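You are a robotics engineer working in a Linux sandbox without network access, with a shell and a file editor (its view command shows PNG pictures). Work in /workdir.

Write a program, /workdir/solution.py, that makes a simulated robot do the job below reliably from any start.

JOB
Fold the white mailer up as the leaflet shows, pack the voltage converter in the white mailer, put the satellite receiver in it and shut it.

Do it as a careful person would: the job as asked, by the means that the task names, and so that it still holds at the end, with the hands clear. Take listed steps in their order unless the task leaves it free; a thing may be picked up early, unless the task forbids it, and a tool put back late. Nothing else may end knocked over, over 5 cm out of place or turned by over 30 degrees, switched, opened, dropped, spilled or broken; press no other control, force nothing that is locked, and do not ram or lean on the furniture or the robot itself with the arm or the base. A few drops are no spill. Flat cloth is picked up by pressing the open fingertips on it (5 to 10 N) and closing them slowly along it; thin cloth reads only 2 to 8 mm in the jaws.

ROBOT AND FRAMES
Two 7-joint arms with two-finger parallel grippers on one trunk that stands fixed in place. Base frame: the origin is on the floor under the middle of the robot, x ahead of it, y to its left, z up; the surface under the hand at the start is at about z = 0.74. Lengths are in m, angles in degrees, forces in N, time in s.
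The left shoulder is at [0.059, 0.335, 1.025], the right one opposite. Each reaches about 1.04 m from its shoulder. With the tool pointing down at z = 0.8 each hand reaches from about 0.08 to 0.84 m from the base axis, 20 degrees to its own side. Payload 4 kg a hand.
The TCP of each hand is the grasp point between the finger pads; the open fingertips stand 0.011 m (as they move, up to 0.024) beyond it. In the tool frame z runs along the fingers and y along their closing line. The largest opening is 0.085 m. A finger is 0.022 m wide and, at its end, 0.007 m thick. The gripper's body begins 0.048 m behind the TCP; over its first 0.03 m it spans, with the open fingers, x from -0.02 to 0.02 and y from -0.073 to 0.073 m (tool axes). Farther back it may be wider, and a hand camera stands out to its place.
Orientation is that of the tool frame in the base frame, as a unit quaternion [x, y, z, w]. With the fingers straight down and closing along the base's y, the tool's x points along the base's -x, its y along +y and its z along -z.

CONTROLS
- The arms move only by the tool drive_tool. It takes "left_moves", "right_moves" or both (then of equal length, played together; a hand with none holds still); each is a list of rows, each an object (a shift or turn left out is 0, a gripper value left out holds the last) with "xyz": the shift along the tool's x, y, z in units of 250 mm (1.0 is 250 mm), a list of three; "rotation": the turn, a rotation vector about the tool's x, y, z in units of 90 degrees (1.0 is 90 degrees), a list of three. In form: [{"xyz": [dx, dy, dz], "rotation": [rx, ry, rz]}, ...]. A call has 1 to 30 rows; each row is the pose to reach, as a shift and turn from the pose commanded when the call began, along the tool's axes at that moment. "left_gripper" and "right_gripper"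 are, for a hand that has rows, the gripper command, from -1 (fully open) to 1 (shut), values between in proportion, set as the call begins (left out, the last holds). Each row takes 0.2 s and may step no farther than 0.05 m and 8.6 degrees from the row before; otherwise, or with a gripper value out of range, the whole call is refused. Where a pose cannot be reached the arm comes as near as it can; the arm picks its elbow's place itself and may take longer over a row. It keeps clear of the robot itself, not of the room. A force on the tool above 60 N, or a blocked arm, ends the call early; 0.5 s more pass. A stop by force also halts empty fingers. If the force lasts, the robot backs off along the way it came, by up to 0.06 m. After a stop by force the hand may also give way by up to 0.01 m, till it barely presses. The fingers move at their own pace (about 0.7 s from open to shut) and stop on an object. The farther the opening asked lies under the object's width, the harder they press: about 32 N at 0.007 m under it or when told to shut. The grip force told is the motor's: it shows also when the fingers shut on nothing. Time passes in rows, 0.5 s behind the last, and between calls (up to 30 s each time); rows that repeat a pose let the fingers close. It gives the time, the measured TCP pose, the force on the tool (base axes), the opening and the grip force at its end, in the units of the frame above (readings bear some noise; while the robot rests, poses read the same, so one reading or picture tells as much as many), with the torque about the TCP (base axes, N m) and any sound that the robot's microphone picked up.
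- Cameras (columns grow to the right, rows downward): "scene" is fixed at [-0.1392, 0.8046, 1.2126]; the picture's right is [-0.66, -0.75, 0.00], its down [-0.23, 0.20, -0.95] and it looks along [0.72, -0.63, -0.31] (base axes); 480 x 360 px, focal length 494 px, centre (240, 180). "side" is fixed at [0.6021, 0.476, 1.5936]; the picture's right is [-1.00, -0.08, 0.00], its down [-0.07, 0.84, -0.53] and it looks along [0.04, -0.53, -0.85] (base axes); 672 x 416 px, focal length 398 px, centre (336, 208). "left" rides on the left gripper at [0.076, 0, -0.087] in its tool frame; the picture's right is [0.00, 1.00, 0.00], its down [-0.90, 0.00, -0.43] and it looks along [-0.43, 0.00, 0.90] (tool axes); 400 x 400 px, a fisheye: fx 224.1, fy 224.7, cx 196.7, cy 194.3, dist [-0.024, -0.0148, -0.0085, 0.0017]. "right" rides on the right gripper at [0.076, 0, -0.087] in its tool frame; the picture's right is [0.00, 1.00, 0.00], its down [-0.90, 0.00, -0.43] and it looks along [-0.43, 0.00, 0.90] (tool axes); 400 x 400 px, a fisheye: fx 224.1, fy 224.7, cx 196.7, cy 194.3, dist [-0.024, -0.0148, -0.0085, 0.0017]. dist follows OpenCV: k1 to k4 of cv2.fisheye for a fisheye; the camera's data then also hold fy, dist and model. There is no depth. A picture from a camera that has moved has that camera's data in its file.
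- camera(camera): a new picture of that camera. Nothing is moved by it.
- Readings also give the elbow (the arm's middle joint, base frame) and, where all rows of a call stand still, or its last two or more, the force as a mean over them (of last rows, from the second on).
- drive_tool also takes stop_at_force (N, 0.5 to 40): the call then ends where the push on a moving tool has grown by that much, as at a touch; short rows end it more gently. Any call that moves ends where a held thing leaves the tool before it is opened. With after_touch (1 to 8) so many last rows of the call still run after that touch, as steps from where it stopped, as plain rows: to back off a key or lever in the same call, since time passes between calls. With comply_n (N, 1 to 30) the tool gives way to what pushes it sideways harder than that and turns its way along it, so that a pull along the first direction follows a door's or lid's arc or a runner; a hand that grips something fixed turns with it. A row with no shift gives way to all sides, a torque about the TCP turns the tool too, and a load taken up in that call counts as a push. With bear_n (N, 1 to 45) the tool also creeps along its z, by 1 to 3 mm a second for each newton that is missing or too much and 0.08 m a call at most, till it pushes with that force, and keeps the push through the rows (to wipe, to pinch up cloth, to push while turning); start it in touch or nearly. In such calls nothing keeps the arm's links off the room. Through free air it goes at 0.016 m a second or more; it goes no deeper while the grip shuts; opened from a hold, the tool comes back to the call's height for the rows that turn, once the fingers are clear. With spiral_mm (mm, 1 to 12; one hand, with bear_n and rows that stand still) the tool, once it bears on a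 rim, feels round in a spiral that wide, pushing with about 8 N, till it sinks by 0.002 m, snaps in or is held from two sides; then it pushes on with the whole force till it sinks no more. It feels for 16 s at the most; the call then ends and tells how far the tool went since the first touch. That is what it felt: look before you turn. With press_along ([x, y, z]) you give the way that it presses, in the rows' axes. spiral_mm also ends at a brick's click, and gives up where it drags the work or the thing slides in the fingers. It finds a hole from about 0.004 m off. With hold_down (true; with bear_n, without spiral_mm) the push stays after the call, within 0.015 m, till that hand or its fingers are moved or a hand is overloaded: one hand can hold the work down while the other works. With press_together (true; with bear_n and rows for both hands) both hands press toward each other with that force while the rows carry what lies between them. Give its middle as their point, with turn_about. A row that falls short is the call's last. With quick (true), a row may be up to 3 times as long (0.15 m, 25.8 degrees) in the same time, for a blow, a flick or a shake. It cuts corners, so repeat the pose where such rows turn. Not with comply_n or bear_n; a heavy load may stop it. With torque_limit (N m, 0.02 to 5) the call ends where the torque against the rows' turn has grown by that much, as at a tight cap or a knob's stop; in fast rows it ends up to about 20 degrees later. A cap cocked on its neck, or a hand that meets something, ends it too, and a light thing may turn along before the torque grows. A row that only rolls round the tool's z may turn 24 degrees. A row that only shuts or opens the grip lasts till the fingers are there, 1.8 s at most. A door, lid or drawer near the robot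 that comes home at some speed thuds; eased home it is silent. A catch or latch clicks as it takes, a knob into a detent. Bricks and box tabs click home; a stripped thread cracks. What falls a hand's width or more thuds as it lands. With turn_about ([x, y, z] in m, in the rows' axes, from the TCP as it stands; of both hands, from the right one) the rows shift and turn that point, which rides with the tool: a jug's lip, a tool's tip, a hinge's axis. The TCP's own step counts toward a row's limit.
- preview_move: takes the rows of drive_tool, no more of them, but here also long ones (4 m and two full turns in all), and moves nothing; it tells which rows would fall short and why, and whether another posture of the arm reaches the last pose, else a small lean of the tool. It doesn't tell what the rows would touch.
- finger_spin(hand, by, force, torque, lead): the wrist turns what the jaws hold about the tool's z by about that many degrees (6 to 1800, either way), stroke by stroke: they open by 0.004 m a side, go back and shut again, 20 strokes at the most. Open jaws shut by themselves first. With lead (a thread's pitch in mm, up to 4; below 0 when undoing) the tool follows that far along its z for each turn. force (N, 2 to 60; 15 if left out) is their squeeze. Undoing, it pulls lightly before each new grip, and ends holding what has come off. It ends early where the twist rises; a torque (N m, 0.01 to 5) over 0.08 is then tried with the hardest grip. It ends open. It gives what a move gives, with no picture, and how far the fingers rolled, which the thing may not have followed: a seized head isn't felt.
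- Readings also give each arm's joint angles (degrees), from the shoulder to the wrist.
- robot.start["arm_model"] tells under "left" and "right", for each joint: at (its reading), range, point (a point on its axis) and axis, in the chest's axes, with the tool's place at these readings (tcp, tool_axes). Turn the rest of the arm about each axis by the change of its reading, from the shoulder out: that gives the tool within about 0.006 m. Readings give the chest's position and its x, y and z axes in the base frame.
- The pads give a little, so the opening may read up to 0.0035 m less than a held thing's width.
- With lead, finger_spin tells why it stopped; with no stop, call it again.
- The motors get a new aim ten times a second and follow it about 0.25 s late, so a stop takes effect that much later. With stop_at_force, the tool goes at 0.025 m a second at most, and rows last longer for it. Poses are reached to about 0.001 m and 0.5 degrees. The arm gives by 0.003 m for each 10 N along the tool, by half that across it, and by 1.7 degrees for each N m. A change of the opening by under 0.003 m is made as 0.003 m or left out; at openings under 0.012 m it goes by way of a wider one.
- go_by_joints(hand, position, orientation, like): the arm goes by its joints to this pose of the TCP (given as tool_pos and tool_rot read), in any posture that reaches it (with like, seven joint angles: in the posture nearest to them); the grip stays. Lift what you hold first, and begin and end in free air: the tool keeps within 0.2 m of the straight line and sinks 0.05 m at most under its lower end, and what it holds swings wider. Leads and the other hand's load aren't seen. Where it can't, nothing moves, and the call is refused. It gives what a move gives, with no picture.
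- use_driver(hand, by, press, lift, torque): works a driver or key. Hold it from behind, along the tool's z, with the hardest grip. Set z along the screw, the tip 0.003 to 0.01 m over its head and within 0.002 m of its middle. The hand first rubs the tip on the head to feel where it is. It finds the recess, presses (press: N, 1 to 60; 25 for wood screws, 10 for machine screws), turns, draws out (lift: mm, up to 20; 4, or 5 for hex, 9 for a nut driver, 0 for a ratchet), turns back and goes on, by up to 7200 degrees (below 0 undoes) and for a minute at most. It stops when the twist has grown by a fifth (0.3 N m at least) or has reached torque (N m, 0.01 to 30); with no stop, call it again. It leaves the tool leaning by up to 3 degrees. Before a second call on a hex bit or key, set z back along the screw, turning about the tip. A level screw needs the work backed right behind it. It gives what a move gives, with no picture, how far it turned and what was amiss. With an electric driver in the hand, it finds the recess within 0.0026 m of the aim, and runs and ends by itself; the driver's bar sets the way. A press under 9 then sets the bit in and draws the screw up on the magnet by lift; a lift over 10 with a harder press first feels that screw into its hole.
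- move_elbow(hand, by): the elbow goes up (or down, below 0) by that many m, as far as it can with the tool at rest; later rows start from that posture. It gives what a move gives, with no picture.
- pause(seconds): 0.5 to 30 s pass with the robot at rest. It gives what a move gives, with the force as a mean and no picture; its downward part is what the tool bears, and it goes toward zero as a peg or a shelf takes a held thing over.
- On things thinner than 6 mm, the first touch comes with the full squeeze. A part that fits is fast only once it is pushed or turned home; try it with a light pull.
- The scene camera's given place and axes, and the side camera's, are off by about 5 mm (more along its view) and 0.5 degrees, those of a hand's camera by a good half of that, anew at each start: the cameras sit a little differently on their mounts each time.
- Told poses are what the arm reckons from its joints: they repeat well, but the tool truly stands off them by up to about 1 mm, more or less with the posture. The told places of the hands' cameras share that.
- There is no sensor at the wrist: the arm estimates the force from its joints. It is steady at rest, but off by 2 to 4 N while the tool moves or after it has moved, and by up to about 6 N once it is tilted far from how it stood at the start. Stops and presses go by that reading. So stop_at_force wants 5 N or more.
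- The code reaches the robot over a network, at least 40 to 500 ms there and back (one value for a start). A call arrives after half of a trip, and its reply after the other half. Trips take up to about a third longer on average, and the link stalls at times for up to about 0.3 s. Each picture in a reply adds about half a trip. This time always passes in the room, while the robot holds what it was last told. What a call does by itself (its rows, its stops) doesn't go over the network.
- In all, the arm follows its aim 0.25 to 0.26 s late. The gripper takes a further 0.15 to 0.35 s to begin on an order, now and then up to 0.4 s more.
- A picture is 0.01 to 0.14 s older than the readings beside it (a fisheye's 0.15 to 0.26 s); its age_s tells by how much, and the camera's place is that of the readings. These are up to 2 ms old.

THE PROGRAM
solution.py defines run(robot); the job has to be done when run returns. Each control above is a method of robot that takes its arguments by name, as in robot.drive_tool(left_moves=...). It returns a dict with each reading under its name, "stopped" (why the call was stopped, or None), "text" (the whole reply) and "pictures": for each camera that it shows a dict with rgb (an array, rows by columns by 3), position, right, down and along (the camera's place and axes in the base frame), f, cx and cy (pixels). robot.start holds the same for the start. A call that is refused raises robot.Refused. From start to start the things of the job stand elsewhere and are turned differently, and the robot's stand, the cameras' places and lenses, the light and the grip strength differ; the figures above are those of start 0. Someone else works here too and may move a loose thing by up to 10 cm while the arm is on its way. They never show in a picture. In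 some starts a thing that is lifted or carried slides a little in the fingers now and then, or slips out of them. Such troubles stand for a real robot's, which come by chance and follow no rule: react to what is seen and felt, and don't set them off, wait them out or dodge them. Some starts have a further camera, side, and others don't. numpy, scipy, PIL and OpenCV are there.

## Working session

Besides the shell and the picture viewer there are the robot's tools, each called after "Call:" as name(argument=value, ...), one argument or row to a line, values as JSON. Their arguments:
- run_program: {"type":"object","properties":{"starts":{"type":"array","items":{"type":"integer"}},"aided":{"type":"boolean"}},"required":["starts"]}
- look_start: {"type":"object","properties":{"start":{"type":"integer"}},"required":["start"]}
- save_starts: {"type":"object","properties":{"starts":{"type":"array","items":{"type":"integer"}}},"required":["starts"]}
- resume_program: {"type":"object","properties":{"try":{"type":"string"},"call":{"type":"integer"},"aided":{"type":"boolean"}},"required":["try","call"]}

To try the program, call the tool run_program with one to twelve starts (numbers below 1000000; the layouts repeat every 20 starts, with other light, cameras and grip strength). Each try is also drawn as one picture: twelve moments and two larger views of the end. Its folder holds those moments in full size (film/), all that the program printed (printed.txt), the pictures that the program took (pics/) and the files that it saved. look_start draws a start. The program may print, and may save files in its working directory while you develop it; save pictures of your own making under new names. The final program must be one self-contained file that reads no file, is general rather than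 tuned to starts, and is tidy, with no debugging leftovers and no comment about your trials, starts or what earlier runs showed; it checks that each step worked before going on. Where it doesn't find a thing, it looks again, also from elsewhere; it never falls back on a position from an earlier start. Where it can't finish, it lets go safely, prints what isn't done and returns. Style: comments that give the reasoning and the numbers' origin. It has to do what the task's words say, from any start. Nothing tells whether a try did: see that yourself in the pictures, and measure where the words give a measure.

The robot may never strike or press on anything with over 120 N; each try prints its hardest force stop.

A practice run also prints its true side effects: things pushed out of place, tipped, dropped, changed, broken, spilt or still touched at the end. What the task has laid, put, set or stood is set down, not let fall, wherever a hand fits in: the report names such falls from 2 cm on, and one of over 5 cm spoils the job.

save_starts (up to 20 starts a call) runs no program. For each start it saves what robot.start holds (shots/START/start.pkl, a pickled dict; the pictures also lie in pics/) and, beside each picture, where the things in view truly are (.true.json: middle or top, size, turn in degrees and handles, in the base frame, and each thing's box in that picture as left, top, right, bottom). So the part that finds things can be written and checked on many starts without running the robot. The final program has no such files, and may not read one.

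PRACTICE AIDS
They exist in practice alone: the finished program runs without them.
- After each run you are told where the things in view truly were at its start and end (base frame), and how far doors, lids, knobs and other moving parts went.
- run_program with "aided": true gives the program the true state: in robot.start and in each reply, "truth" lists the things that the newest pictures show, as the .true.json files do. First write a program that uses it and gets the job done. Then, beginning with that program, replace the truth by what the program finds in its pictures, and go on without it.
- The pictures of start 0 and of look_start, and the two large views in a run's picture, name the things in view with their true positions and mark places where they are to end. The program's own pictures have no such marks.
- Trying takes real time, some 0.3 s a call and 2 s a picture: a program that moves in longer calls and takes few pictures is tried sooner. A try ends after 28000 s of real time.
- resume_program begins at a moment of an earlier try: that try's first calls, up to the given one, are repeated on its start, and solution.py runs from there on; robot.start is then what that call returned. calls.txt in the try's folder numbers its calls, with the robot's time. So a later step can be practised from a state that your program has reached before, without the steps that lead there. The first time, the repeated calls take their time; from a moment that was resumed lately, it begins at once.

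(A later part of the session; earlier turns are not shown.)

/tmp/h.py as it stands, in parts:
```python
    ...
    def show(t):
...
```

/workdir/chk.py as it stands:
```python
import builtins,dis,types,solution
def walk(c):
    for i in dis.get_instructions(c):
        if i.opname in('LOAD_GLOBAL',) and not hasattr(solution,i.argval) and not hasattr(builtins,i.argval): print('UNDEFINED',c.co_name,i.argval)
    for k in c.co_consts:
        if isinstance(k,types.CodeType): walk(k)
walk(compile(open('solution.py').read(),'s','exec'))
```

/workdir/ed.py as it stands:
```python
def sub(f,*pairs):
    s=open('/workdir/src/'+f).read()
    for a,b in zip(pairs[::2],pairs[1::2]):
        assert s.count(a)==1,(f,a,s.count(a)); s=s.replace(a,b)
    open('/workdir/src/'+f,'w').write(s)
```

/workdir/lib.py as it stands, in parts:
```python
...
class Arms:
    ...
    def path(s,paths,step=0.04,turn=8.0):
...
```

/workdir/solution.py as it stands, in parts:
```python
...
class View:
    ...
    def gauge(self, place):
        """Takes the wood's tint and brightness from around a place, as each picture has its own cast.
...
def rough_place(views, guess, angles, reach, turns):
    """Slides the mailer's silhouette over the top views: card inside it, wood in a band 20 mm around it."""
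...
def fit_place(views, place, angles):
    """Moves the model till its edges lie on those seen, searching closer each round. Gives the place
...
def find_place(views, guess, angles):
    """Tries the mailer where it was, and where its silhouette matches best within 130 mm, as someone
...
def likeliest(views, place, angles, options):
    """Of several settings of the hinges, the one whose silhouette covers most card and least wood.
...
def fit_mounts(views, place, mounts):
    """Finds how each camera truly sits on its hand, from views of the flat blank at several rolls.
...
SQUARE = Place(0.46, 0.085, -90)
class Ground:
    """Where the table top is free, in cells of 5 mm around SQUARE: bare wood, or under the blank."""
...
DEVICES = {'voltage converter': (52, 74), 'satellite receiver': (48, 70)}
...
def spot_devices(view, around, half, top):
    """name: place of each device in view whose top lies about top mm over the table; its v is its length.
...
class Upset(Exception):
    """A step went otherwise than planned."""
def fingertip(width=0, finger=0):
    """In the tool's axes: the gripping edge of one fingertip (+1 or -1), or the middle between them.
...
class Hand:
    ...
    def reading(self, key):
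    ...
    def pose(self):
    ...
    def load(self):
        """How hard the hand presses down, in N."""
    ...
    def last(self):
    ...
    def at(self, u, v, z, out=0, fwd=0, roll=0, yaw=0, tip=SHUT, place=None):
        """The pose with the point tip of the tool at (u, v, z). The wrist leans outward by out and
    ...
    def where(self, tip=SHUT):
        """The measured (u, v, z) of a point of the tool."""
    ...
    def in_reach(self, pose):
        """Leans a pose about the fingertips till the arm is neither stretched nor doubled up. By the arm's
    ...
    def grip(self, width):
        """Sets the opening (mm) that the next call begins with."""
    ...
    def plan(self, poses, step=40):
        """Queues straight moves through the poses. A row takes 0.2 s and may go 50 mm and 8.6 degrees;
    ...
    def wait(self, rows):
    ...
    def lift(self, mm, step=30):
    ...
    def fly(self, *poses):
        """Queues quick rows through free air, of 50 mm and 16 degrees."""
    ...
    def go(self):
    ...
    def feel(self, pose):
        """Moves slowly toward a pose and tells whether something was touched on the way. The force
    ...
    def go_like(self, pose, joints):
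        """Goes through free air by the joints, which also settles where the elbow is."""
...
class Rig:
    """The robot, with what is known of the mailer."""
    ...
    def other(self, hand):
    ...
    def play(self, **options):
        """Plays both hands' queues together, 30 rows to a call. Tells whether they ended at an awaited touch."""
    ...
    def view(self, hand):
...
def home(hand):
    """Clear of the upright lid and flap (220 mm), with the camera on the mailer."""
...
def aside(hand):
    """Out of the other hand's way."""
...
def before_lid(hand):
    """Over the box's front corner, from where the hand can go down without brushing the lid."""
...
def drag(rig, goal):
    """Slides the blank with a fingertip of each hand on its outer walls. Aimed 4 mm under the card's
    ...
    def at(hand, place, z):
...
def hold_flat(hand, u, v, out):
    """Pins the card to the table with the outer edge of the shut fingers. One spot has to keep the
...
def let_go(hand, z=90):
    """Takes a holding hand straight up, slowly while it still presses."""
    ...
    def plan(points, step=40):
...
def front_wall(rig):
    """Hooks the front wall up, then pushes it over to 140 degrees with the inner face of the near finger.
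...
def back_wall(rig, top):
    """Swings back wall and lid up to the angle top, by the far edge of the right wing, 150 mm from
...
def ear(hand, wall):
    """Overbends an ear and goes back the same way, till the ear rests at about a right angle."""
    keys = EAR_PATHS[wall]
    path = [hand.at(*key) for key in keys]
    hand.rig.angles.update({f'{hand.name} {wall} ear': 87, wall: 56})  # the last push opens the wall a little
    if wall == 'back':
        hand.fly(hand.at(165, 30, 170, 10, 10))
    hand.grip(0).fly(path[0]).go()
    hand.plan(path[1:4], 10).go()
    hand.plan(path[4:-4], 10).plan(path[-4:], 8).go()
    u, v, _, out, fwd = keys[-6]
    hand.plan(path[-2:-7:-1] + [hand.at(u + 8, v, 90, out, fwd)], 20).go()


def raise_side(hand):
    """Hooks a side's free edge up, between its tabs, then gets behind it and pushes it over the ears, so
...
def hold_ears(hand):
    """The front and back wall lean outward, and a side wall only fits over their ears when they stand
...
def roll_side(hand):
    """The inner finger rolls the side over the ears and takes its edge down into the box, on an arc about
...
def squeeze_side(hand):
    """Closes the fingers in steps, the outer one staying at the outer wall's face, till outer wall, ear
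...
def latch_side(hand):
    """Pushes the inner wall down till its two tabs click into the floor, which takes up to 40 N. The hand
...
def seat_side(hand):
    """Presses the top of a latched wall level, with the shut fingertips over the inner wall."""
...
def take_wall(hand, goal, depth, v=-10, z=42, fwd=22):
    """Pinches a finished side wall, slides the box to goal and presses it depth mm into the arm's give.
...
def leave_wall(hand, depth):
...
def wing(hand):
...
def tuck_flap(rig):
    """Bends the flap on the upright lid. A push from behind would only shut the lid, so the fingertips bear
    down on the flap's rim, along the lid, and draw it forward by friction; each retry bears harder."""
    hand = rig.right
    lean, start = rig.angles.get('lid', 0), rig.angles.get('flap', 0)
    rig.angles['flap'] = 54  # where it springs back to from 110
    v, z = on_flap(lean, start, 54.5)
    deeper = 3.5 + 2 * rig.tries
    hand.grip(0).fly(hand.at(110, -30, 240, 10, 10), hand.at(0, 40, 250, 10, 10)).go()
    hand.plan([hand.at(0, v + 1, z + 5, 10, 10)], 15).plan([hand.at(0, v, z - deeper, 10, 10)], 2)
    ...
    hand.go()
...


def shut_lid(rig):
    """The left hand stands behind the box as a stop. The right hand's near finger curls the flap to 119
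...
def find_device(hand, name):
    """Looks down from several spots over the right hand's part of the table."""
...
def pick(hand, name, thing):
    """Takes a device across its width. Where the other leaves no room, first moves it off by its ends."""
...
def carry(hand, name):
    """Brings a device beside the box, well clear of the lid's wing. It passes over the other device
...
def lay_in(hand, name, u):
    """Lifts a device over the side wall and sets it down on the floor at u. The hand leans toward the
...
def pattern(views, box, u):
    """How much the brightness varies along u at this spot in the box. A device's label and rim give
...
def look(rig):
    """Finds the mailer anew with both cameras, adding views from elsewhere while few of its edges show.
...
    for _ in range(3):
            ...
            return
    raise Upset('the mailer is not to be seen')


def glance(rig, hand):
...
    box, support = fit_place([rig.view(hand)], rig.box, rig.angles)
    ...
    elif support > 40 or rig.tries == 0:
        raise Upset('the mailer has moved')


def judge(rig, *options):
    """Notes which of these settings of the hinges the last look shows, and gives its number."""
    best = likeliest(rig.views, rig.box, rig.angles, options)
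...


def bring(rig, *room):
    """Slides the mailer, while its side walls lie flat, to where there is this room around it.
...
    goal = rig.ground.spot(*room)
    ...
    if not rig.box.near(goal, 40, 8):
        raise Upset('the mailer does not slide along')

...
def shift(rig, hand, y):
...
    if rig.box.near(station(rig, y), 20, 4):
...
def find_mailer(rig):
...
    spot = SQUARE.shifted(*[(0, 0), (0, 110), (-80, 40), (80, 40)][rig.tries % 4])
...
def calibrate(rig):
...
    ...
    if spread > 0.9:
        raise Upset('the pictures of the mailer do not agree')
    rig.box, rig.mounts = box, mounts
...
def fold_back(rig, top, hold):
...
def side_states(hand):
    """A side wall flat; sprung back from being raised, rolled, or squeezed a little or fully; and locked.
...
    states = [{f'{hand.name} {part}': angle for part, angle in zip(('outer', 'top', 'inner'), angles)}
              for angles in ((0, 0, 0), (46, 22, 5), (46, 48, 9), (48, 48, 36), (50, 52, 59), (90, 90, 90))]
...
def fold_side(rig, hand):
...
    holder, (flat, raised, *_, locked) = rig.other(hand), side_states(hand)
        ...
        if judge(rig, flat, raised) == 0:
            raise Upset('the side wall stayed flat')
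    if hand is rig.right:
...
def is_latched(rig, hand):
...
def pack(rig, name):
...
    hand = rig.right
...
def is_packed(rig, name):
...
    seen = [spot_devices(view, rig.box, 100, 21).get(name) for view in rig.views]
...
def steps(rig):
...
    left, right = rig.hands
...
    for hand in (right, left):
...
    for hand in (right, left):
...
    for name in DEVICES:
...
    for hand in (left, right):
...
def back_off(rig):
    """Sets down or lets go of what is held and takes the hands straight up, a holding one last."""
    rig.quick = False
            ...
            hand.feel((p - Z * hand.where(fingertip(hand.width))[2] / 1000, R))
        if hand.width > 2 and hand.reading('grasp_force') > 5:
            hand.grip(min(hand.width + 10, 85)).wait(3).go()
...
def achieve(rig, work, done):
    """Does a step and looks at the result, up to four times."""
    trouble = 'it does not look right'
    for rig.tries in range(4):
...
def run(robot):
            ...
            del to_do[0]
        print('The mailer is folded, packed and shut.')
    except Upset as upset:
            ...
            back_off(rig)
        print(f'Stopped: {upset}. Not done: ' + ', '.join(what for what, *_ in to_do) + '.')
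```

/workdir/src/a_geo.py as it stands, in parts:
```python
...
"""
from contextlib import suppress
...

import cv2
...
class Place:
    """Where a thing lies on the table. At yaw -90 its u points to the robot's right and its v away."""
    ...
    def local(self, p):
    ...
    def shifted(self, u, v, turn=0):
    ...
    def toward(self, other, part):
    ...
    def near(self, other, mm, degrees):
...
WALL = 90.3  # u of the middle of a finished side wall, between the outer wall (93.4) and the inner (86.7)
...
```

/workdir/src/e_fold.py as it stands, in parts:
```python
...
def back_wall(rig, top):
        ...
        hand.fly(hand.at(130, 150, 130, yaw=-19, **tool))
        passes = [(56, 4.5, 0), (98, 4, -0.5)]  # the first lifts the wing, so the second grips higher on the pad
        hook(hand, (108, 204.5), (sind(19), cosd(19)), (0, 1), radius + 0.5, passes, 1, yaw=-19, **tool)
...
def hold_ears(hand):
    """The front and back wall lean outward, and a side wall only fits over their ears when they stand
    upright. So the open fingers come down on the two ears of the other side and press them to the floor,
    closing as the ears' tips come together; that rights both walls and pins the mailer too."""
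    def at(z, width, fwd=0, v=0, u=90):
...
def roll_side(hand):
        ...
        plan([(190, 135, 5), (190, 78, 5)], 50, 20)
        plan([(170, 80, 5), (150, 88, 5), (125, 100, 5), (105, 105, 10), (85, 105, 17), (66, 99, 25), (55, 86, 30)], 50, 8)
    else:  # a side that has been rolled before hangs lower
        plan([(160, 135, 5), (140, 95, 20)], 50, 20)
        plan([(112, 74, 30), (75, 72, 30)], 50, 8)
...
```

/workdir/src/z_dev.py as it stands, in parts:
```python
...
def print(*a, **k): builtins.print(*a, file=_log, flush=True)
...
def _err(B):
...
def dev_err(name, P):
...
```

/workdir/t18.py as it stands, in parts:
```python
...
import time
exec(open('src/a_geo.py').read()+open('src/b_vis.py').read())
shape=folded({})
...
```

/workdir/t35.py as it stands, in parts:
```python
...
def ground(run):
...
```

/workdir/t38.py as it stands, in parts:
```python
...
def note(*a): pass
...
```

```bash
cd /workdir && cat > src/g_job.py <<'E'


# ------------------------------------------------------------------------- looking and making room

# Joint angles of a posture with the elbow up and in, which leaves each wrist room to lean all ways.
POSTURES = {'left': [-10, 10, -30, 110, 15, 45, 135], 'right': [20, 10, -25, 100, 30, 50, 100]}

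# Free table that the steps need, as (half width in u, v from, v to): the blank's size plus a finger.
SIDES = (245, -60, 60)  # for the flat side walls
LID = (150, -60, 295)  # for the flat lid and flap
FRONT = (150, -140, 0)  # for the flat front wall
UPRIGHT = (150, -110, 200)  # for the standing walls, the leaning lid and a hand behind it

# Base y of the box for each hand's work, so that the hand that leans outward keeps its reach.
FOR_LEFT, FOR_RIGHT, FOR_BOTH = 0.03, 0.14, 0.02


def overview(hand, place=None):
    return hand.at(170, 50, 290, fwd=28, roll=20, place=place)


def side_view(hand):
    return hand.at(130, 90, 230, out=25, roll=90)


def look(rig):
    """Finds the mailer anew with both cameras, adding views from elsewhere while few of its edges show.
    One short side (108 mm) and a bit make a sure fit. If it has moved, looks again from over it."""
    for _ in range(3):
        rig.views = []
        for vantage in (home, side_view, overview):
            for hand in rig.hands:
                hand.fly(vantage(hand))
            rig.play()
            rig.views += [rig.view(hand) for hand in rig.hands]
            box, support = find_place(rig.views, rig.box, rig.angles)
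            note(None, f'look {support:.0f} {_err(box)} before')
            if support > 130:
                break
        if support < 70:
            break
        steady, rig.box = box.near(rig.box, 15, 6), box
        if steady:
            for hand in rig.hands:
                hand.fly(home(hand))
            rig.play()
            return
    raise Upset('the mailer is not to be seen')


def glance(rig, hand):
    """Makes sure, with the free hand's camera, that the mailer did not move before it was held. One view is
    good to about 4 mm. Where the holding arm hides too much, one more full look has to do."""
    box, support = fit_place([rig.view(hand)], rig.box, rig.angles)
    note(None, f'glance {support:.0f} {_err(box)} before')
    if support > 40 and box.near(rig.box, 10, 5):
        if not box.near(rig.box, 4, 2.5):
            rig.box = box
    elif support > 40 or rig.tries == 0:
        raise Upset('the mailer has moved')


def judge(rig, *options):
    """Notes which of these settings of the hinges the last look shows, and gives its number."""
    best = likeliest(rig.views, rig.box, rig.angles, options)
    rig.angles.update(best)
    return options.index(best)


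def bring(rig, *room):
    """Slides the mailer, while its side walls lie flat, to where there is this room around it.
    The fingers slip on the card a little, so they aim a tenth farther."""
    goal = rig.ground.spot(*room)
    for _ in range(4):
        if rig.box.near(goal, 14, 3):
            return
        drag(rig, rig.box.toward(goal, 1.1))
        look(rig)
        note(None, f'goal {goal.x:.3f} {goal.y:.3f}')
    if not rig.box.near(goal, 40, 8):
        raise Upset('the mailer does not slide along')


def station(rig, y):
    return Place(rig.ground.spot(UPRIGHT).x, y, -90)


def shift(rig, hand, y):
    """Slides the box by a finished side wall, unless it is near enough to this station. Tells whether it did."""
    if rig.box.near(station(rig, y), 20, 4):
        return False
    take_wall(hand, station(rig, y), 0)
    leave_wall(hand, 0)
    look(rig)
    return True


# --------------------------------------------------------------------- the steps and their checks

def find_mailer(rig):
    """Searches the table in front of the robot for the flat blank, from elsewhere at each retry."""
    spot = SQUARE.shifted(*[(0, 0), (0, 110), (-80, 40), (80, 40)][rig.tries % 4])
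    for hand in rig.hands:
        hand.go_like(overview(hand, spot), POSTURES[hand.name])
    views = [rig.view(hand) for hand in rig.hands]
    for hand in rig.hands:
        hand.fly(hand.at(150, 10, 290, roll=5, place=spot))
    rig.play()
    views += [rig.view(hand) for hand in rig.hands]
    box, support = fit_place(views, rough_place(views, spot, {}, 250, range(-180, 180, 6)), {})
    note(None, f'survey {support:.0f} {_err(box)}')
    if support < 120:
        raise Upset('the mailer is not to be seen')
    rig.box, rig.ground = box, Ground(views, box)


def calibrate(rig):
    """The hand cameras' stated places are off by some 3 mm, too much for a card's edge; the blank
    serves as the target to measure them by. A good fit misses its edges by under 0.5 mm."""
    bring(rig, SIDES, LID, FRONT)
    views = []
    for key in ((130, -10, 200, 0, 0, 170), (150, 60, 170, 0, 0, 90), (150, -20, 200, 0, 10, 10)):
        for hand in rig.hands:
            hand.fly(hand.at(*key))
        rig.play()
        views += [rig.view(hand) for hand in rig.hands]
    box, mounts, spread = fit_mounts(views, find_place(views[-2:], rig.box, {})[0], rig.mounts)
    note(None, f'calibrated {spread:.2f} {_err(box)}')
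    if spread > 0.9:
        raise Upset('the pictures of the mailer do not agree')
    rig.box, rig.mounts = box, mounts


def fold_front(rig):
    bring(rig, SIDES, LID, FRONT)
    hold_flat(rig.left, 25, 30, 35)
    glance(rig, rig.right)
    front_wall(rig)
    let_go(rig.left)


def fold_back(rig, top, hold):
    """Done twice: first with the holding hand near the hinge, up to 100 degrees; then all the way, with
    that hand on the left side wall, where the lid passes it."""
    bring(rig, SIDES, LID)
    hold_flat(rig.left, *hold)
    glance(rig, rig.right)
    back_wall(rig, top)
    let_go(rig.left)


def stands(rig, wall, least):
    judge(rig, *[{wall: angle} for angle in range(0, 88, 3)])
    return rig.angles[wall] >= least


def fold_ears(rig, hand):
    holder = rig.other(hand)
    bring(rig, SIDES, UPRIGHT)
    # The right hand has to hold steeply, since its own ears already stand.
    hold_flat(holder, *((20, 0, 35) if holder is rig.left else (40, 0, 10)))
    glance(rig, hand)
    for wall in ('back', 'front'):
        if not rig.angles.get(f'{hand.name} {wall} ear'):
            ear(hand, wall)
    let_go(holder, 110)


def are_folded(rig, *names):
    return all([judge(rig, {name: 0}, {name: 90}) for name in names])


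def side_states(hand):
    """A side wall flat; sprung back from being raised, rolled, or squeezed a little or fully; and locked.
    The right one is locked first, and from then on holds the front and back wall upright."""
    states = [{f'{hand.name} {part}': angle for part, angle in zip(('outer', 'top', 'inner'), angles)}
              for angles in ((0, 0, 0), (46, 22, 5), (46, 48, 9), (48, 48, 36), (50, 52, 59), (90, 90, 90))]
    if hand.name == 'right':
        for state, walls in zip(states, (58, 58, 66, 66, 66, 90)):
            state.update(front=walls, back=walls)
    return states


def fold_side(rig, hand):
    """Takes a side wall from whatever state it is in to locked. For the right one the other hand holds
    the floor and then the ears; for the left one it holds the finished right wall."""
    holder, (flat, raised, *_, locked) = rig.other(hand), side_states(hand)
    outer = rig.angles.get(hand.name + ' outer', 0)
    if outer < 90:
        rig.clicks = 0
    if hand is rig.left:
        take_wall(holder, station(rig, FOR_LEFT), 8, 0, 30, 10)
    elif outer == 0:
        bring(rig, SIDES, UPRIGHT)
        hold_flat(holder, 40, 0, 10)
    glance(rig, hand)
    if outer == 0:
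        rig.angles.update(raised)
        raise_side(hand)
        if hand is rig.right:
            let_go(holder, 110)
            look(rig)
        else:
            hand.fly(home(hand)).go()
            rig.views = [rig.view(hand)]
        if judge(rig, flat, raised) == 0:
            raise Upset('the side wall stayed flat')
    if hand is rig.right:
        hold_ears(holder)
    hand.fly(hand.at(190, 0, 170, 5, 8)).go()
    if outer < 90:
        roll_side(hand)
        rig.angles.update(locked)
    else:  # it stands doubled, but its tabs were not heard: straddle it and press again
        hand.grip(35).fly(hand.at(80, -20, 125, fwd=8)).go()
        hand.plan([hand.at(80, 0, 75, fwd=8), hand.at(80, 0, 26, fwd=8)], 15).go()
    squeeze_side(hand)
    latch_side(hand)
    if rig.clicks >= 2:
        seat_side(hand)
    hand.plan([hand.at(WALL, -30, 125, fwd=20)], 25).go()
    hand.fly(before_lid(hand)).go()
    if hand is rig.right:
        let_go(holder, 110)
    else:
        leave_wall(holder, 8)


def is_latched(rig, hand):
    """Both tabs were heard, and the wall stays up with the hands off it. If it has sprung back, the
    last look went by the wrong shape and is taken again."""
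    states = side_states(hand)
    locked = len(states) - 1
    if judge(rig, *states) != locked:
        look(rig)
    return judge(rig, *states) == locked and rig.clicks >= 2


def pack(rig, name):
    """The devices lie side by side, one in each half of the floor; the far half is filled first."""
    hand = rig.right
    if rig.tries == 0:
        rig.slot = min((-37, 36), key=lambda u: pattern(rig.views, rig.box, u) - 0.02 * (u < 0))

    def go_beside():
        hand.grip(85).fly(hand.at(230, -20, 240, roll=30)).go()

    go_beside()
    thing = find_device(hand, name)
    # The open hand needs 235 mm from the box's middle to pass the wing.
    if shift(rig, rig.left, np.clip(thing.y + 0.235, FOR_LEFT, 0.16)):
        go_beside()
    pick(hand, name, thing)
    carry(hand, name)
    note(hand, 'carried ' + dev_err(name, Place(*hand.pose[0][:2], -90)))
    box, support = find_place([rig.view(rig.left)], rig.box, rig.angles)  # it may have been moved meanwhile
    note(None, f'left look {support:.0f} {_err(box)} before')
    if support > 60 and not box.near(rig.box, 4, 2.5):
        rig.box = box
    rig.left.fly(aside(rig.left)).go()
    lay_in(hand, name, rig.slot)
    hand.go_like(home(hand), [20, 30, -20, 85, 15, 65, 130])  # the elbow back up, as for folding


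def is_packed(rig, name):
    """Its label is read inside the walls or, where they hide part of it, its half of the floor is not bare."""
    seen = [spot_devices(view, rig.box, 100, 21).get(name) for view in rig.views]
    inside = any((np.abs(rig.box.local(thing.origin)) < [70, 35, 1]).all() for thing in seen if thing)
    return inside or pattern(rig.views, rig.box, rig.slot) > 0.032


def fold_wing(rig, hand):
    holder = rig.other(hand)
    take_wall(holder, station(rig, FOR_LEFT if hand is rig.left else FOR_RIGHT), 6)
    hand.fly(home(hand)).go()
    glance(rig, hand)
    wing(hand)
    hand.fly(aside(hand))
    leave_wall(holder, 6)


def fold_flap(rig):
    take_wall(rig.left, station(rig, FOR_RIGHT), 6)
    glance(rig, rig.right)
    tuck_flap(rig)
    rig.right.fly(aside(rig.right))
    leave_wall(rig.left, 6)


def is_bent(rig):
    judge(rig, *[dict(lid=lid, flap=flap) for lid in range(-1, 16, 2) for flap in (0, 25, 54)])
    return rig.angles['flap'] == 54


def shut(rig):
    if rig.angles['lid'] < 16:  # a lid that hangs lower bars the way to the side wall
        shift(rig, rig.left, FOR_BOTH)
    shut_lid(rig)


def is_shut(rig):
    ajar = [dict(lid=lid, flap=flap) for lid in range(0, 73, 8) for flap in (-40, 0, 30, 56, 90, 120)]
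    return judge(rig, dict(lid=91, flap=88), *ajar) == 0


# ------------------------------------------------------------------------------------------ the job

def steps(rig):
    """(what, work, check), in the leaflet's order. A wall has to rest at 54 degrees or more for the
    fingers to get behind its ears, and at 24 for them to get behind the wing again."""
    left, right = rig.hands
    yield 'find the mailer', partial(find_mailer, rig), None
    yield 'measure it', partial(calibrate, rig), None
    yield 'fold up the front wall', partial(fold_front, rig), partial(stands, rig, 'front', 54)
    yield 'raise the back wall', partial(fold_back, rig, 100, (20, -25, 35)), partial(stands, rig, 'back', 24)
    yield 'crease it', partial(fold_back, rig, 146, (190, -10, 20)), partial(stands, rig, 'back', 54)
    for hand in (right, left):
        ears = f'{hand.name} back ear', f'{hand.name} front ear'
        yield f'fold in the {hand.name} ears', partial(fold_ears, rig, hand), partial(are_folded, rig, *ears)
    for hand in (right, left):
        yield f'lock the {hand.name} side wall', partial(fold_side, rig, hand), partial(is_latched, rig, hand)
    for name in DEVICES:
        yield f'pack the {name}', partial(pack, rig, name), partial(is_packed, rig, name)
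    for hand in (left, right):
        name = hand.name + ' wing'
        yield f'fold in the {name}', partial(fold_wing, rig, hand), partial(are_folded, rig, name)
    yield 'fold the tuck flap', partial(fold_flap, rig), partial(is_bent, rig)
    yield 'shut the lid', partial(shut, rig), partial(is_shut, rig)


def back_off(rig):
    """Sets down or lets go of what is held and takes the hands straight up, a holding one last."""
    rig.quick = False
    for hand in rig.hands:
        hand.queue = []
    for hand in sorted(rig.hands, key=lambda hand: hand.load):
        carrying, hand.carrying = hand.carrying, False
        if carrying and hand.width > 40:  # the device is still between the fingers
            p, R = hand.aim
            hand.feel((p - Z * hand.where(fingertip(hand.width))[2] / 1000, R))
        if hand.width > 2 and hand.reading('grasp_force') > 5:
            hand.grip(min(hand.width + 10, 85)).wait(3).go()
        height = hand.where()[2]
        if height < 220:
            p, R = hand.lift(15, 8).last
            hand.plan([hand.in_reach((p + Z * (225 - height) / 1000, R))], 30).go()


def achieve(rig, work, done):
    """Does a step and looks at the result, up to four times."""
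    trouble = 'it does not look right'
    for rig.tries in range(4):
        try:
            work()
            if not done:
                return
        except Upset as upset:
            trouble = upset
            note(None, f'UPSET {upset}'[:150])
            back_off(rig)
        if rig.ground:
            look(rig)
        if done and done():
            return
        note(None, 'RETRY')
    raise Upset(trouble)


def run(robot):
    rig = Rig(robot)
    to_do = list(steps(rig))
    try:
        while to_do:
            note(None, '== ' + to_do[0][0])
            achieve(rig, *to_do[0][1:])
            del to_do[0]
        print('The mailer is folded, packed and shut.')
    except Upset as upset:
        with suppress(Upset):
            back_off(rig)
        print(f'Stopped: {upset}. Not done: ' + ', '.join(what for what, *_ in to_do) + '.')
E
python - <<'E'
from ed import sub
sub('a_geo.py','from contextlib import suppress\n','from contextlib import suppress\nfrom functools import partial\n')
E
cat > final.sh <<'E'
#!/bin/bash
# builds the final, self-contained solution.py (no dev lines)
cd /workdir; cat src/[a-y]_*.py | grep -vE '^\s*note\(' > solution.py; python chk.py
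grep -nE 'note\(|_err|DBG|dev_|truth' solution.py; awk 'length>120{print FILENAME": "FNR": "length}' solution.py; wc -l solution.py
E
chmod +x final.sh; ./final.sh; python -m pyflakes solution.py 2>&1 | head
python - <<'E'
import ast,glob,difflib
def defs(d):
    t=ast.parse(''.join(open(f).read() for f in sorted(glob.glob(f'/workdir/{d}/[a-y]_*.py'))))
    for n in ast.walk(t):
        if hasattr(n,'body') and isinstance(n.body,list):
            n.body=[b for b in n.body if not(isinstance(b,ast.Expr) and (isinstance(b.value,ast.Constant) or ast.unparse(b).lstrip('(').startswith(('note(','DBG'))))] or [ast.Pass()]
    out={}
    for n in t.body:
        if isinstance(n,ast.ClassDef):
            for m in n.body: out[n.name+'.'+getattr(m,'name',ast.unparse(m)[:12])]=ast.unparse(m)
        else: out[getattr(n,'name',ast.unparse(n).split('=')[0])]=ast.unparse(n)
    return out
a,b=defs('src_old'),defs('src')
for k in sorted(set(a)|set(b)):
    if a.get(k)!=b.get(k) and k in a and k in b and k not in('steps','find_edges','spot_devices'):
        print('##',k)
        for l in difflib.unified_diff(a[k].split('\n'),b[k].split('\n'),n=0,lineterm=''):
            if l[:2] not in('--','++','@@'): print(l[0],l[1:].strip()[:150])
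print(set(a)-set(b),set(b)-set(a))
E
```

```text
solution.py: 907: 123
1593 solution.py
python3.13: No module named pyflakes
## Ground.mask
- return cv2.dilate(stencil(outlines, self.HALF, self.CELL), np.ones((2 * margin // self.CELL + 1,) * 2, np.uint8))
+ size = 2 * margin // self.CELL + 1
+ return cv2.dilate(stencil(outlines, self.HALF, self.CELL), np.ones((size, size), np.uint8))
## Ground.spot
- n = 24
+ n = 120 // self.CELL
## Hand.fly
- n = int(np.ceil(max(np.linalg.norm(p - p0) / 0.05, np.hypot(np.degrees(lean.magnitude()), roll) / 16) - 1e-06))
+ rows = max(np.linalg.norm(p - p0) / 0.05, np.hypot(np.degrees(lean.magnitude()), roll) / 16)
+ n = int(np.ceil(rows - 1e-06))
## Hand.plan
- n = max(1, int(np.ceil(max(np.linalg.norm(p - p0) * 1000 / step, np.degrees(np.linalg.norm(turn)) / 8) - 1e-06)))
+ rows = max(np.linalg.norm(p - p0) * 1000 / step, np.degrees(np.linalg.norm(turn)) / 8)
+ n = max(1, int(np.ceil(rows - 1e-06)))
## Rig.__init__
- self.quick, self.clicks = (False, 0)
+ self.quick = False
- self.ground, self.views, self.tries, self.slot = (None, [], 0, 0)
+ self.ground, self.views = (None, [])
+ self.clicks = 0
+ self.tries = 0
+ self.slot = 0
## View.gauge
- rgb = rgb[rgb[:, 0] > 0.4 * np.percentile(rgb[:, 0], 90)]
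+ rgb = rgb[rgb[:, 0] > 0.4 * np.percentile(rgb[:, 0], 90)] if rgb[:, 0].any() else self.rgb.reshape(-1, 3)
## back_wall
- hook(hand, (108, 204.5), (sind(19), cosd(19)), (0, 1), radius + 0.5, [(56, 4.5, 0), (98, 4, -0.5)], 1, yaw=-19, **tool)
+ passes = [(56, 4.5, 0), (98, 4, -0.5)]
+ hook(hand, (108, 204.5), (sind(19), cosd(19)), (0, 1), radius + 0.5, passes, 1, yaw=-19, **tool)
## calibrate
- bring(rig, BAND, BLANK, FRONT)
+ bring(rig, SIDES, LID, FRONT)
## find_device
- thing = spot_devices(hand.rig.view(hand), spot, 330, 26).get(name)
+ thing = spot_devices(hand.rig.view(hand), spot, 330, DEVICE_TOP).get(name)
## fingertip
- return np.array([0, finger * width / 2, finger_reach(width)])
+ reach = 11 + np.sqrt(37 ** 2 + 44 ** 2 - (37 - (85.3 - width) / 2) ** 2) - 44
+ return np.array([0, finger * width / 2, reach])
## fit_mounts
- x = np.concatenate([mounts[hand] for hand in hands])
+ x, leeway = (np.concatenate([mounts[hand] for hand in hands]), np.tile([2, 2, 4, 0.2, 0.2, 0.2], 2))
- found = [misses(*view.camera(y[4 + 6 * hands.index(view.hand):][:6]), place.shifted(*y[:3]), rays, edges) - y[3] for view, rays, edges in sightings]
- return np.concatenate(found + [y[4:] / np.tile([1, 1, 2, 0.1, 0.1, 0.1], 2) * 0.5])
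+ tried, mount = (place.shifted(*y[:3]), dict(zip(hands, y[4:].reshape(2, 6))))
+ return np.concatenate([misses(*view.camera(mount[view.hand]), tried, rays, edges) - y[3] for view, rays, edges in sightings] + [y[4:] / leeway])
## fit_place
- def fit_place(views, place, angles, reaches=(14, 6, 3)):
+ def fit_place(views, place, angles):
- for reach in reaches:
+ for reach in (14, 6, 3):
- rays, edges, names, _ = find_edges(view, place, shape, reach)
+ rays, edges, names = find_edges(view, place, shape, reach)
## fold_back
- bring(rig, BAND, BLANK)
+ bring(rig, SIDES, LID)
## fold_ears
- bring(rig, BAND, UPRIGHT)
+ bring(rig, SIDES, UPRIGHT)
## fold_flap
- take_wall(rig.left, station(rig, 0.14), 6)
+ take_wall(rig.left, station(rig, FOR_RIGHT), 6)
## fold_front
- bring(rig, BAND, BLANK, FRONT)
+ bring(rig, SIDES, LID, FRONT)
## fold_side
- take_wall(holder, station(rig, 0.03), 8, 0, 30, 10)
+ take_wall(holder, station(rig, FOR_LEFT), 8, 0, 30, 10)
- bring(rig, BAND, UPRIGHT)
+ bring(rig, SIDES, UPRIGHT)
## fold_wing
- take_wall(holder, station(rig, 0.03 if hand is rig.left else 0.14), 6)
+ take_wall(holder, station(rig, FOR_LEFT if hand is rig.left else FOR_RIGHT), 6)
## hold_flat
- press(hand, 45, 22)
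+ press(hand, 45, 25 - CARD)
## hook
- tip, sunk, raised = (tool['tip'], -2.2 * Z, 0)
+ tip, raised = (tool['tip'], 0)
+ sunk = -2.2 * Z
- plan([arc(z) for z in [*np.arange(raised + 1, raised + 10), *np.arange(raised + 10, 30, 2), *np.arange(max(30, raised + 10), height, 4), height]]).go(
+ rise = [*np.arange(raised + 1, raised + 10), *np.arange(raised + 10, 30, 2), *np.arange(max(30, raised + 10), height, 4), height]
+ plan([arc(z) for z in rise]).go()
## hover
- things = spot_devices(hand.rig.view(hand), thing, 170, 26)
+ things = spot_devices(hand.rig.view(hand), thing, 170, DEVICE_TOP)
## is_latched
- if judge(rig, *side_states(hand)) < 5:
+ states = side_states(hand)
+ locked = len(states) - 1
+ if judge(rig, *states) != locked:
- return judge(rig, *side_states(hand)) == 5 and rig.clicks >= 2
+ return judge(rig, *states) == locked and rig.clicks >= 2
## latch_side
- box, support = fit_place([rig.view(rig.left)], rig.box, rig.angles)
+ box = fit_place([rig.view(rig.left)], rig.box, rig.angles)[0]
## lay_in
- p, R = hand.at(u * part, v, z, fwd=10, tip=tip)
- R = rig.box.axes @ rot(Y, tilt) @ rig.box.axes.T @ R
+ R = rig.box.axes @ rot(Y, tilt) @ rig.box.axes.T @ hand.at(u * part, v, z, fwd=10)[1]
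- hand.feel(at(1, 3, 9 + width / 2 * sind(abs(tilt))))
+ hand.feel(at(1, 3, CARD + 6 + width / 2 * sind(abs(tilt))))
## let_go
- hand.lift(z - hand.rig.box.local(hand.last[0])[2] + 24, 40)
+ hand.lift(z - hand.rig.box.local(hand.last[0])[2] + SHUT[2], 40)
## look
- for vantage in (home, rear_view, overview):
+ for vantage in (home, side_view, overview):
## misses
- across = unit(np.cross(a, b))
- distance = np.linalg.norm(np.cross(a, unit(b - a)), axis=1) / np.maximum(np.linalg.norm(np.cross(rays, unit(b - a)), axis=1), 0.2)
- return distance * (across * rays).sum(1)
+ along, across = (unit(b - a), unit(np.cross(a, b)))
+ slant = np.maximum(np.linalg.norm(np.cross(rays, along), axis=1), 0.2)
+ return np.linalg.norm(np.cross(a, along), axis=1) / slant * (across * rays).sum(1)
## pack
- if shift(rig, rig.left, np.clip(thing.y + 0.235, 0.03, 0.16)):
+ if shift(rig, rig.left, np.clip(thing.y + 0.235, FOR_LEFT, 0.16)):
## panel_table
+ ear = [(90, 57), (139, 57), (139, 97), (115, 112), (90, 112)]
- ear = [(90, 57), (139, 57), (139, 97), (115, 112), (90, 112)]
## press
- start, depth = (hand.last, 0.6 * newtons / stiffness)
- hand.lift(-gap, 10).lift(-depth, 4).go()
+ hand.lift(-gap, 10).lift(-0.6 * newtons / stiffness, 4).go()
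## run
+ with suppress(Upset):
+ back_off(rig)
## shadows
- return {name: place.local(view.onto(place.base(corners)))[:, :2] for name, corners in faces(view, place, shape).items()}
+ return {name: place.local(view.onto_table(place.base(corners)))[:, :2] for name, corners in faces(view, place, shape).items()}
## shut
- shift(rig, rig.left, 0.02)
+ shift(rig, rig.left, FOR_BOTH)
{'DBG ', 'finger_reach', 'View.onto', 'rear_view', 'BAND, BLANK, FRONT, UPRIGHT '} {'from contextlib import suppress', 'DEVICE_TOP ', 'from functools import partial', 'SIDES ', 'UPRIGHT ', 'View.onto_table', 'LID ', 'silhouette', 'FOR_LEFT, FOR_RIGHT, FOR_BOTH ', 'side_view', 'FRONT '}
```

```bash
cd /workdir && python - <<'E'
from ed import sub
sub('e_fold.py',"""        plan([(170, 80, 5), (150, 88, 5), (125, 100, 5), (105, 105, 10), (85, 105, 17), (66, 99, 25), (55, 86, 30)], 50, 8)
""","""        plan([(170, 80, 5), (150, 88, 5), (125, 100, 5), (105, 105, 10),
              (85, 105, 17), (66, 99, 25), (55, 86, 30)], 50, 8)
""",
"""# the first lifts the wing, so the second grips higher on the pad""","""# after the first, the edge lies higher on the pad""",
"""two ears of the other side and press them to the floor,
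    closing as""","""two ears of the other side and press them down,
    closing as""")
E
./final.sh && cp solution.py final_v1.py && python - <<'E'
import sys; sys.path.insert(0,'/workdir')
import pickle,numpy as np,solution as S
# replay: the refactored vision must give the same results as the old one
old={}; exec(''.join(open(f'/workdir/src_old/{n}.py').read() for n in ('a_geo','b_vis','c_arm','d_look')),old)
import glob
for i in (2,12,30,42,44):
    d=pickle.load(open(f'/workdir/runs/087_start58/view{i:02d}.pkl','rb')); out=[]
    for M in (old,vars(S)):
        v=M['View'](d['picture'],d['mount']); B=M['Place'](*d['box']); v.gauge(B)
        p,s=M['fit_place']([v],B,d['angles']); dev=M['spot_devices'](v,M['Place'](0.4,-0.28,-90),330,26)
        out.append((round(p.x,5),round(p.y,5),round(p.yaw,3),round(s,1),{k:(round(q.x,4),round(q.y,4),round(q.yaw,1)) for k,q in dev.items()}))
    print(i,out[0]==out[1],len(out[1][4]))
E
```

```text
1594 solution.py
2 True 0
12 True 0
30 True 0
42 True 0
44 True 2
```

Call:
run_program(
  starts=[100,101,102,103,104,105,106,107,108,109],
)

```text
start 100: the program ran to its end; ended at 741 s after 372 calls; force stops 0; side effects: none; picture: runs/088_start100/film.png
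truly, at the start (base frame, m): white mailer middle [0.619, 0.128, 0.741], turned -125.0 degrees; voltage converter middle [0.763, -0.26, 0.761], turned 34.0 degrees; white mailer inside top [0.622, 0.126, 0.743], turned -125.0 degrees; satellite receiver middle [0.711, -0.183, 0.761], turned 34.0 degrees; white mailer front wall middle [0.55, 0.176, 0.741], turned to 0.0 degrees (shut 90.0, open 0.0); white mailer right front ear middle [0.486, 0.082, 0.741], turned to -0.0 degrees (shut 90.0, open 0.0); white mailer left front ear middle [0.616, 0.269, 0.741], turned to -0.0 degrees (shut 90.0, open 0.0); small work board middle [0.737, -0.222, 0.746], turned 34.0 degrees; white mailer right outer wall middle [0.548, 0.026, 0.741], turned to -0.0 degrees (shut 90.0, open 0.0); white mailer left outer wall middle [0.69, 0.23, 0.741], turned to -0.0 degrees (shut 90.0, open 0.0); white mailer right wall top middle [0.529, -0.001, 0.741], turned to 0.0 degrees (shut 90.0, open 0.0); white mailer back wall middle [0.689, 0.08, 0.741], turned to -0.0 degrees (shut 90.0, open 0.0); white mailer left wall top middle [0.709, 0.258, 0.741], turned to 0.0 degrees (shut 90.0, open 0.0); white mailer right inner wall middle [0.51, -0.029, 0.741], turned to 0.0 degrees (shut 90.0, open 0.0); white mailer right back ear middle [0.623, -0.012, 0.741], turned to 0.0 degrees (shut 90.0, open 0.0); white mailer left inner wall middle [0.728, 0.285, 0.741], turned to 0.0 degrees (shut 90.0, open 0.0)
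truly, at the end (base frame, m): white mailer middle [0.509, 0.02, 0.741], turned -90.0 degrees; voltage converter middle [0.512, 0.058, 0.752], turned 180.0 degrees; white mailer inside top [0.513, 0.02, 0.743], turned -90.0 degrees; satellite receiver middle [0.509, -0.006, 0.752], turned 180.0 degrees; white mailer left wall top middle [0.509, 0.11, 0.803], turned to 89.1 degrees (shut 90.0, open 0.0); white mailer right wall top middle [0.509, -0.07, 0.802], turned to 90.8 degrees (shut 90.0, open 0.0); white mailer lid middle [0.509, 0.02, 0.8], turned to 91.3 degrees (shut 90.0, open 0.0); white mailer left lid wing middle [0.51, 0.101, 0.778], turned to 92.8 degrees (shut 90.0, open 0.0); white mailer right lid wing middle [0.51, -0.061, 0.778], turned to 92.5 degrees (shut 90.0, open 0.0); white mailer left back ear middle [0.539, 0.11, 0.77], turned to 89.5 degrees (shut 90.0, open 0.0); white mailer right back ear middle [0.539, -0.07, 0.77], turned to 89.5 degrees (shut 90.0, open 0.0); white mailer left inner wall middle [0.509, 0.106, 0.773], turned to 90.3 degrees (shut 90.0, open 0.0); white mailer left outer wall middle [0.509, 0.113, 0.772], turned to 89.5 degrees (shut 90.0, open 0.0); white mailer right outer wall middle [0.509, -0.074, 0.772], turned to 89.6 degrees (shut 90.0, open 0.0); white mailer right inner wall middle [0.509, -0.067, 0.772], turned to 88.5 degrees (shut 90.0, open 0.0); white mailer left front ear middle [0.478, 0.11, 0.771], turned to 89.5 degrees (shut 90.0, open 0.0)
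truly, parts that move: white mailer front wall turns from 90 (shut) to 0 (open) degrees: 0 at the start, 0 to 134.3 on the way, 89.2 at the end; white mailer right front ear turns from 90 (shut) to 0 (open) degrees: -0 at the start, -0.2 to 171.5 on the way, 89.5 at the end; white mailer left front ear turns from 90 (shut) to 0 (open) degrees: -0 at the start, -0.2 to 172 on the way, 89.5 at the end; white mailer right outer wall turns from 90 (shut) to 0 (open) degrees: -0 at the start, -0 to 102 on the way, 89.6 at the end; white mailer left outer wall turns from 90 (shut) to 0 (open) degrees: -0 at the start, -0 to 90.4 on the way, 89.5 at the end; white mailer right wall top turns from 90 (shut) to 0 (open) degrees: 0 at the start, 0 to 99.2 on the way, 90.8 at the end; white mailer back wall turns from 90 (shut) to 0 (open) degrees: -0 at the start, -0 to 95 on the way, 91.2 at the end; white mailer left wall top turns from 90 (shut) to 0 (open) degrees: 0 at the start, -0.5 to 99.2 on the way, 89.1 at the end
The mailer is folded, packed and shut.

start 101: the program ran to its end; ended at 716 s after 352 calls; force stops 0; side effects: none; picture: runs/088_start101/film.png
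truly, at the start (base frame, m): white mailer middle [0.512, 0.056, 0.741], turned -76.0 degrees; voltage converter middle [0.772, -0.283, 0.761], turned 105.0 degrees; white mailer inside top [0.516, 0.057, 0.743], turned -76.0 degrees; satellite receiver middle [0.682, -0.307, 0.761], turned 105.0 degrees; white mailer left outer wall middle [0.483, 0.176, 0.741], turned to -0.0 degrees (shut 90.0, open 0.0); white mailer left wall top middle [0.475, 0.209, 0.741], turned to 0.0 degrees (shut 90.0, open 0.0); white mailer left back ear middle [0.566, 0.186, 0.741], turned to 0.0 degrees (shut 90.0, open 0.0); white mailer left inner wall middle [0.467, 0.242, 0.741], turned to 0.0 degrees (shut 90.0, open 0.0); white mailer left front ear middle [0.405, 0.147, 0.741], turned to -0.0 degrees (shut 90.0, open 0.0); white mailer back wall middle [0.595, 0.076, 0.741], turned to -0.0 degrees (shut 90.0, open 0.0); white mailer left lid wing middle [0.65, 0.198, 0.741], turned to 0.0 degrees (shut 90.0, open 0.0); white mailer front wall middle [0.431, 0.036, 0.741], turned to 0.0 degrees (shut 90.0, open 0.0); white mailer lid middle [0.675, 0.096, 0.741], turned to -0.0 degrees (shut 90.0, open 0.0); white mailer right back ear middle [0.62, -0.034, 0.741], turned to 0.0 degrees (shut 90.0, open 0.0); white mailer right outer wall middle [0.542, -0.064, 0.741], turned to -0.0 degrees (shut 90.0, open 0.0); white mailer tuck flap middle [0.752, 0.115, 0.741], turned to -0.0 degrees (shut 90.0, open 0.0)
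truly, at the end (base frame, m): white mailer middle [0.511, 0.021, 0.741], turned -90.0 degrees; voltage converter middle [0.513, 0.057, 0.752], turned -180.0 degrees; white mailer inside top [0.515, 0.021, 0.743], turned -90.0 degrees; satellite receiver middle [0.512, -0.002, 0.752], turned 179.0 degrees; white mailer right wall top middle [0.512, -0.069, 0.803], turned to 90.0 degrees (shut 90.0, open 0.0); white mailer left wall top middle [0.511, 0.112, 0.803], turned to 89.5 degrees (shut 90.0, open 0.0); white mailer lid middle [0.512, 0.021, 0.8], turned to 91.4 degrees (shut 90.0, open 0.0); white mailer right lid wing middle [0.513, -0.06, 0.778], turned to 92.7 degrees (shut 90.0, open 0.0); white mailer left lid wing middle [0.512, 0.103, 0.778], turned to 91.7 degrees (shut 90.0, open 0.0); white mailer right back ear middle [0.541, -0.068, 0.77], turned to 89.5 degrees (shut 90.0, open 0.0); white mailer left back ear middle [0.54, 0.112, 0.77], turned to 89.5 degrees (shut 90.0, open 0.0); white mailer right inner wall middle [0.512, -0.065, 0.773], turned to 89.4 degrees (shut 90.0, open 0.0); white mailer right outer wall middle [0.512, -0.072, 0.772], turned to 89.5 degrees (shut 90.0, open 0.0); white mailer left inner wall middle [0.511, 0.108, 0.773], turned to 89.8 degrees (shut 90.0, open 0.0); white mailer left outer wall middle [0.511, 0.115, 0.772], turned to 89.5 degrees (shut 90.0, open 0.0); white mailer right front ear middle [0.481, -0.069, 0.771], turned to 89.5 degrees (shut 90.0, open 0.0)
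truly, parts that move: white mailer left outer wall turns from 90 (shut) to 0 (open) degrees: -0 at the start, -0 to 90.4 on the way, 89.5 at the end; white mailer left wall top turns from 90 (shut) to 0 (open) degrees: 0 at the start, -0.5 to 99 on the way, 89.5 at the end; white mailer left back ear turns from 90 (shut) to 0 (open) degrees: 0 at the start, -1.4 to 168.3 on the way, 89.5 at the end; white mailer left inner wall turns from 90 (shut) to 0 (open) degrees: 0 at the start, 0 to 108.1 on the way, 89.8 at the end; white mailer left front ear turns from 90 (shut) to 0 (open) degrees: -0 at the start, -0 to 170.6 on the way, 89.5 at the end; white mailer back wall turns from 90 (shut) to 0 (open) degrees: -0 at the start, -0 to 91.3 on the way, 91.2 at the end; white mailer left lid wing turns from 90 (shut) to 0 (open) degrees: 0 at the start, -0.7 to 172 on the way, 91.7 at the end; white mailer front wall turns from 90 (shut) to 0 (open) degrees: 0 at the start, 0 to 133.3 on the way, 89.2 at the end
The mailer is folded, packed and shut.

start 102: the program ran to its end; ended at 614 s after 337 calls; force stops 0; side effects: none; picture: runs/088_start102/film.png
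truly, at the start (base frame, m): white mailer middle [0.372, 0.013, 0.741], turned -109.0 degrees; voltage converter middle [0.496, -0.371, 0.761], turned -45.0 degrees; white mailer inside top [0.376, 0.012, 0.743], turned -109.0 degrees; satellite receiver middle [0.562, -0.304, 0.761], turned -45.0 degrees; white mailer left back ear middle [0.488, 0.093, 0.741], turned to 0.0 degrees (shut 90.0, open 0.0); white mailer left lid wing middle [0.565, 0.057, 0.741], turned to 0.0 degrees (shut 90.0, open 0.0); white mailer left outer wall middle [0.413, 0.13, 0.741], turned to -0.0 degrees (shut 90.0, open 0.0); white mailer left wall top middle [0.424, 0.162, 0.741], turned to 0.0 degrees (shut 90.0, open 0.0); white mailer left inner wall middle [0.435, 0.194, 0.741], turned to 0.0 degrees (shut 90.0, open 0.0); white mailer back wall middle [0.452, -0.015, 0.741], turned to -0.0 degrees (shut 90.0, open 0.0); white mailer lid middle [0.53, -0.042, 0.741], turned to -0.0 degrees (shut 90.0, open 0.0); small work board middle [0.529, -0.337, 0.746], turned -45.0 degrees; white mailer tuck flap middle [0.605, -0.068, 0.741], turned to -0.0 degrees (shut 90.0, open 0.0); white mailer left front ear middle [0.331, 0.148, 0.741], turned to -0.0 degrees (shut 90.0, open 0.0); white mailer right lid wing middle [0.496, -0.141, 0.741], turned to 0.0 degrees (shut 90.0, open 0.0); white mailer front wall middle [0.292, 0.041, 0.741], turned to 0.0 degrees (shut 90.0, open 0.0)
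truly, at the end (base frame, m): white mailer middle [0.458, 0.02, 0.741], turned -90.0 degrees; voltage converter middle [0.46, 0.059, 0.752], turned 1.0 degrees; white mailer inside top [0.462, 0.02, 0.743], turned -90.0 degrees; satellite receiver middle [0.458, -0.006, 0.752], turned -1.0 degrees; white mailer left wall top middle [0.458, 0.11, 0.803], turned to 89.8 degrees (shut 90.0, open 0.0); white mailer right wall top middle [0.458, -0.07, 0.802], turned to 91.8 degrees (shut 90.0, open 0.0); white mailer lid middle [0.458, 0.02, 0.8], turned to 91.3 degrees (shut 90.0, open 0.0); white mailer left lid wing middle [0.459, 0.101, 0.778], turned to 91.3 degrees (shut 90.0, open 0.0); white mailer right lid wing middle [0.459, -0.061, 0.778], turned to 91.6 degrees (shut 90.0, open 0.0); white mailer left back ear middle [0.487, 0.11, 0.77], turned to 89.5 degrees (shut 90.0, open 0.0); white mailer right back ear middle [0.487, -0.07, 0.77], turned to 89.5 degrees (shut 90.0, open 0.0); white mailer left inner wall middle [0.458, 0.106, 0.773], turned to 89.5 degrees (shut 90.0, open 0.0); white mailer left outer wall middle [0.458, 0.114, 0.772], turned to 89.5 degrees (shut 90.0, open 0.0); white mailer right outer wall middle [0.458, -0.074, 0.772], turned to 89.6 degrees (shut 90.0, open 0.0); white mailer right inner wall middle [0.458, -0.066, 0.772], turned to 87.6 degrees (shut 90.0, open 0.0); white mailer left front ear middle [0.427, 0.11, 0.771], turned to 89.5 degrees (shut 90.0, open 0.0)
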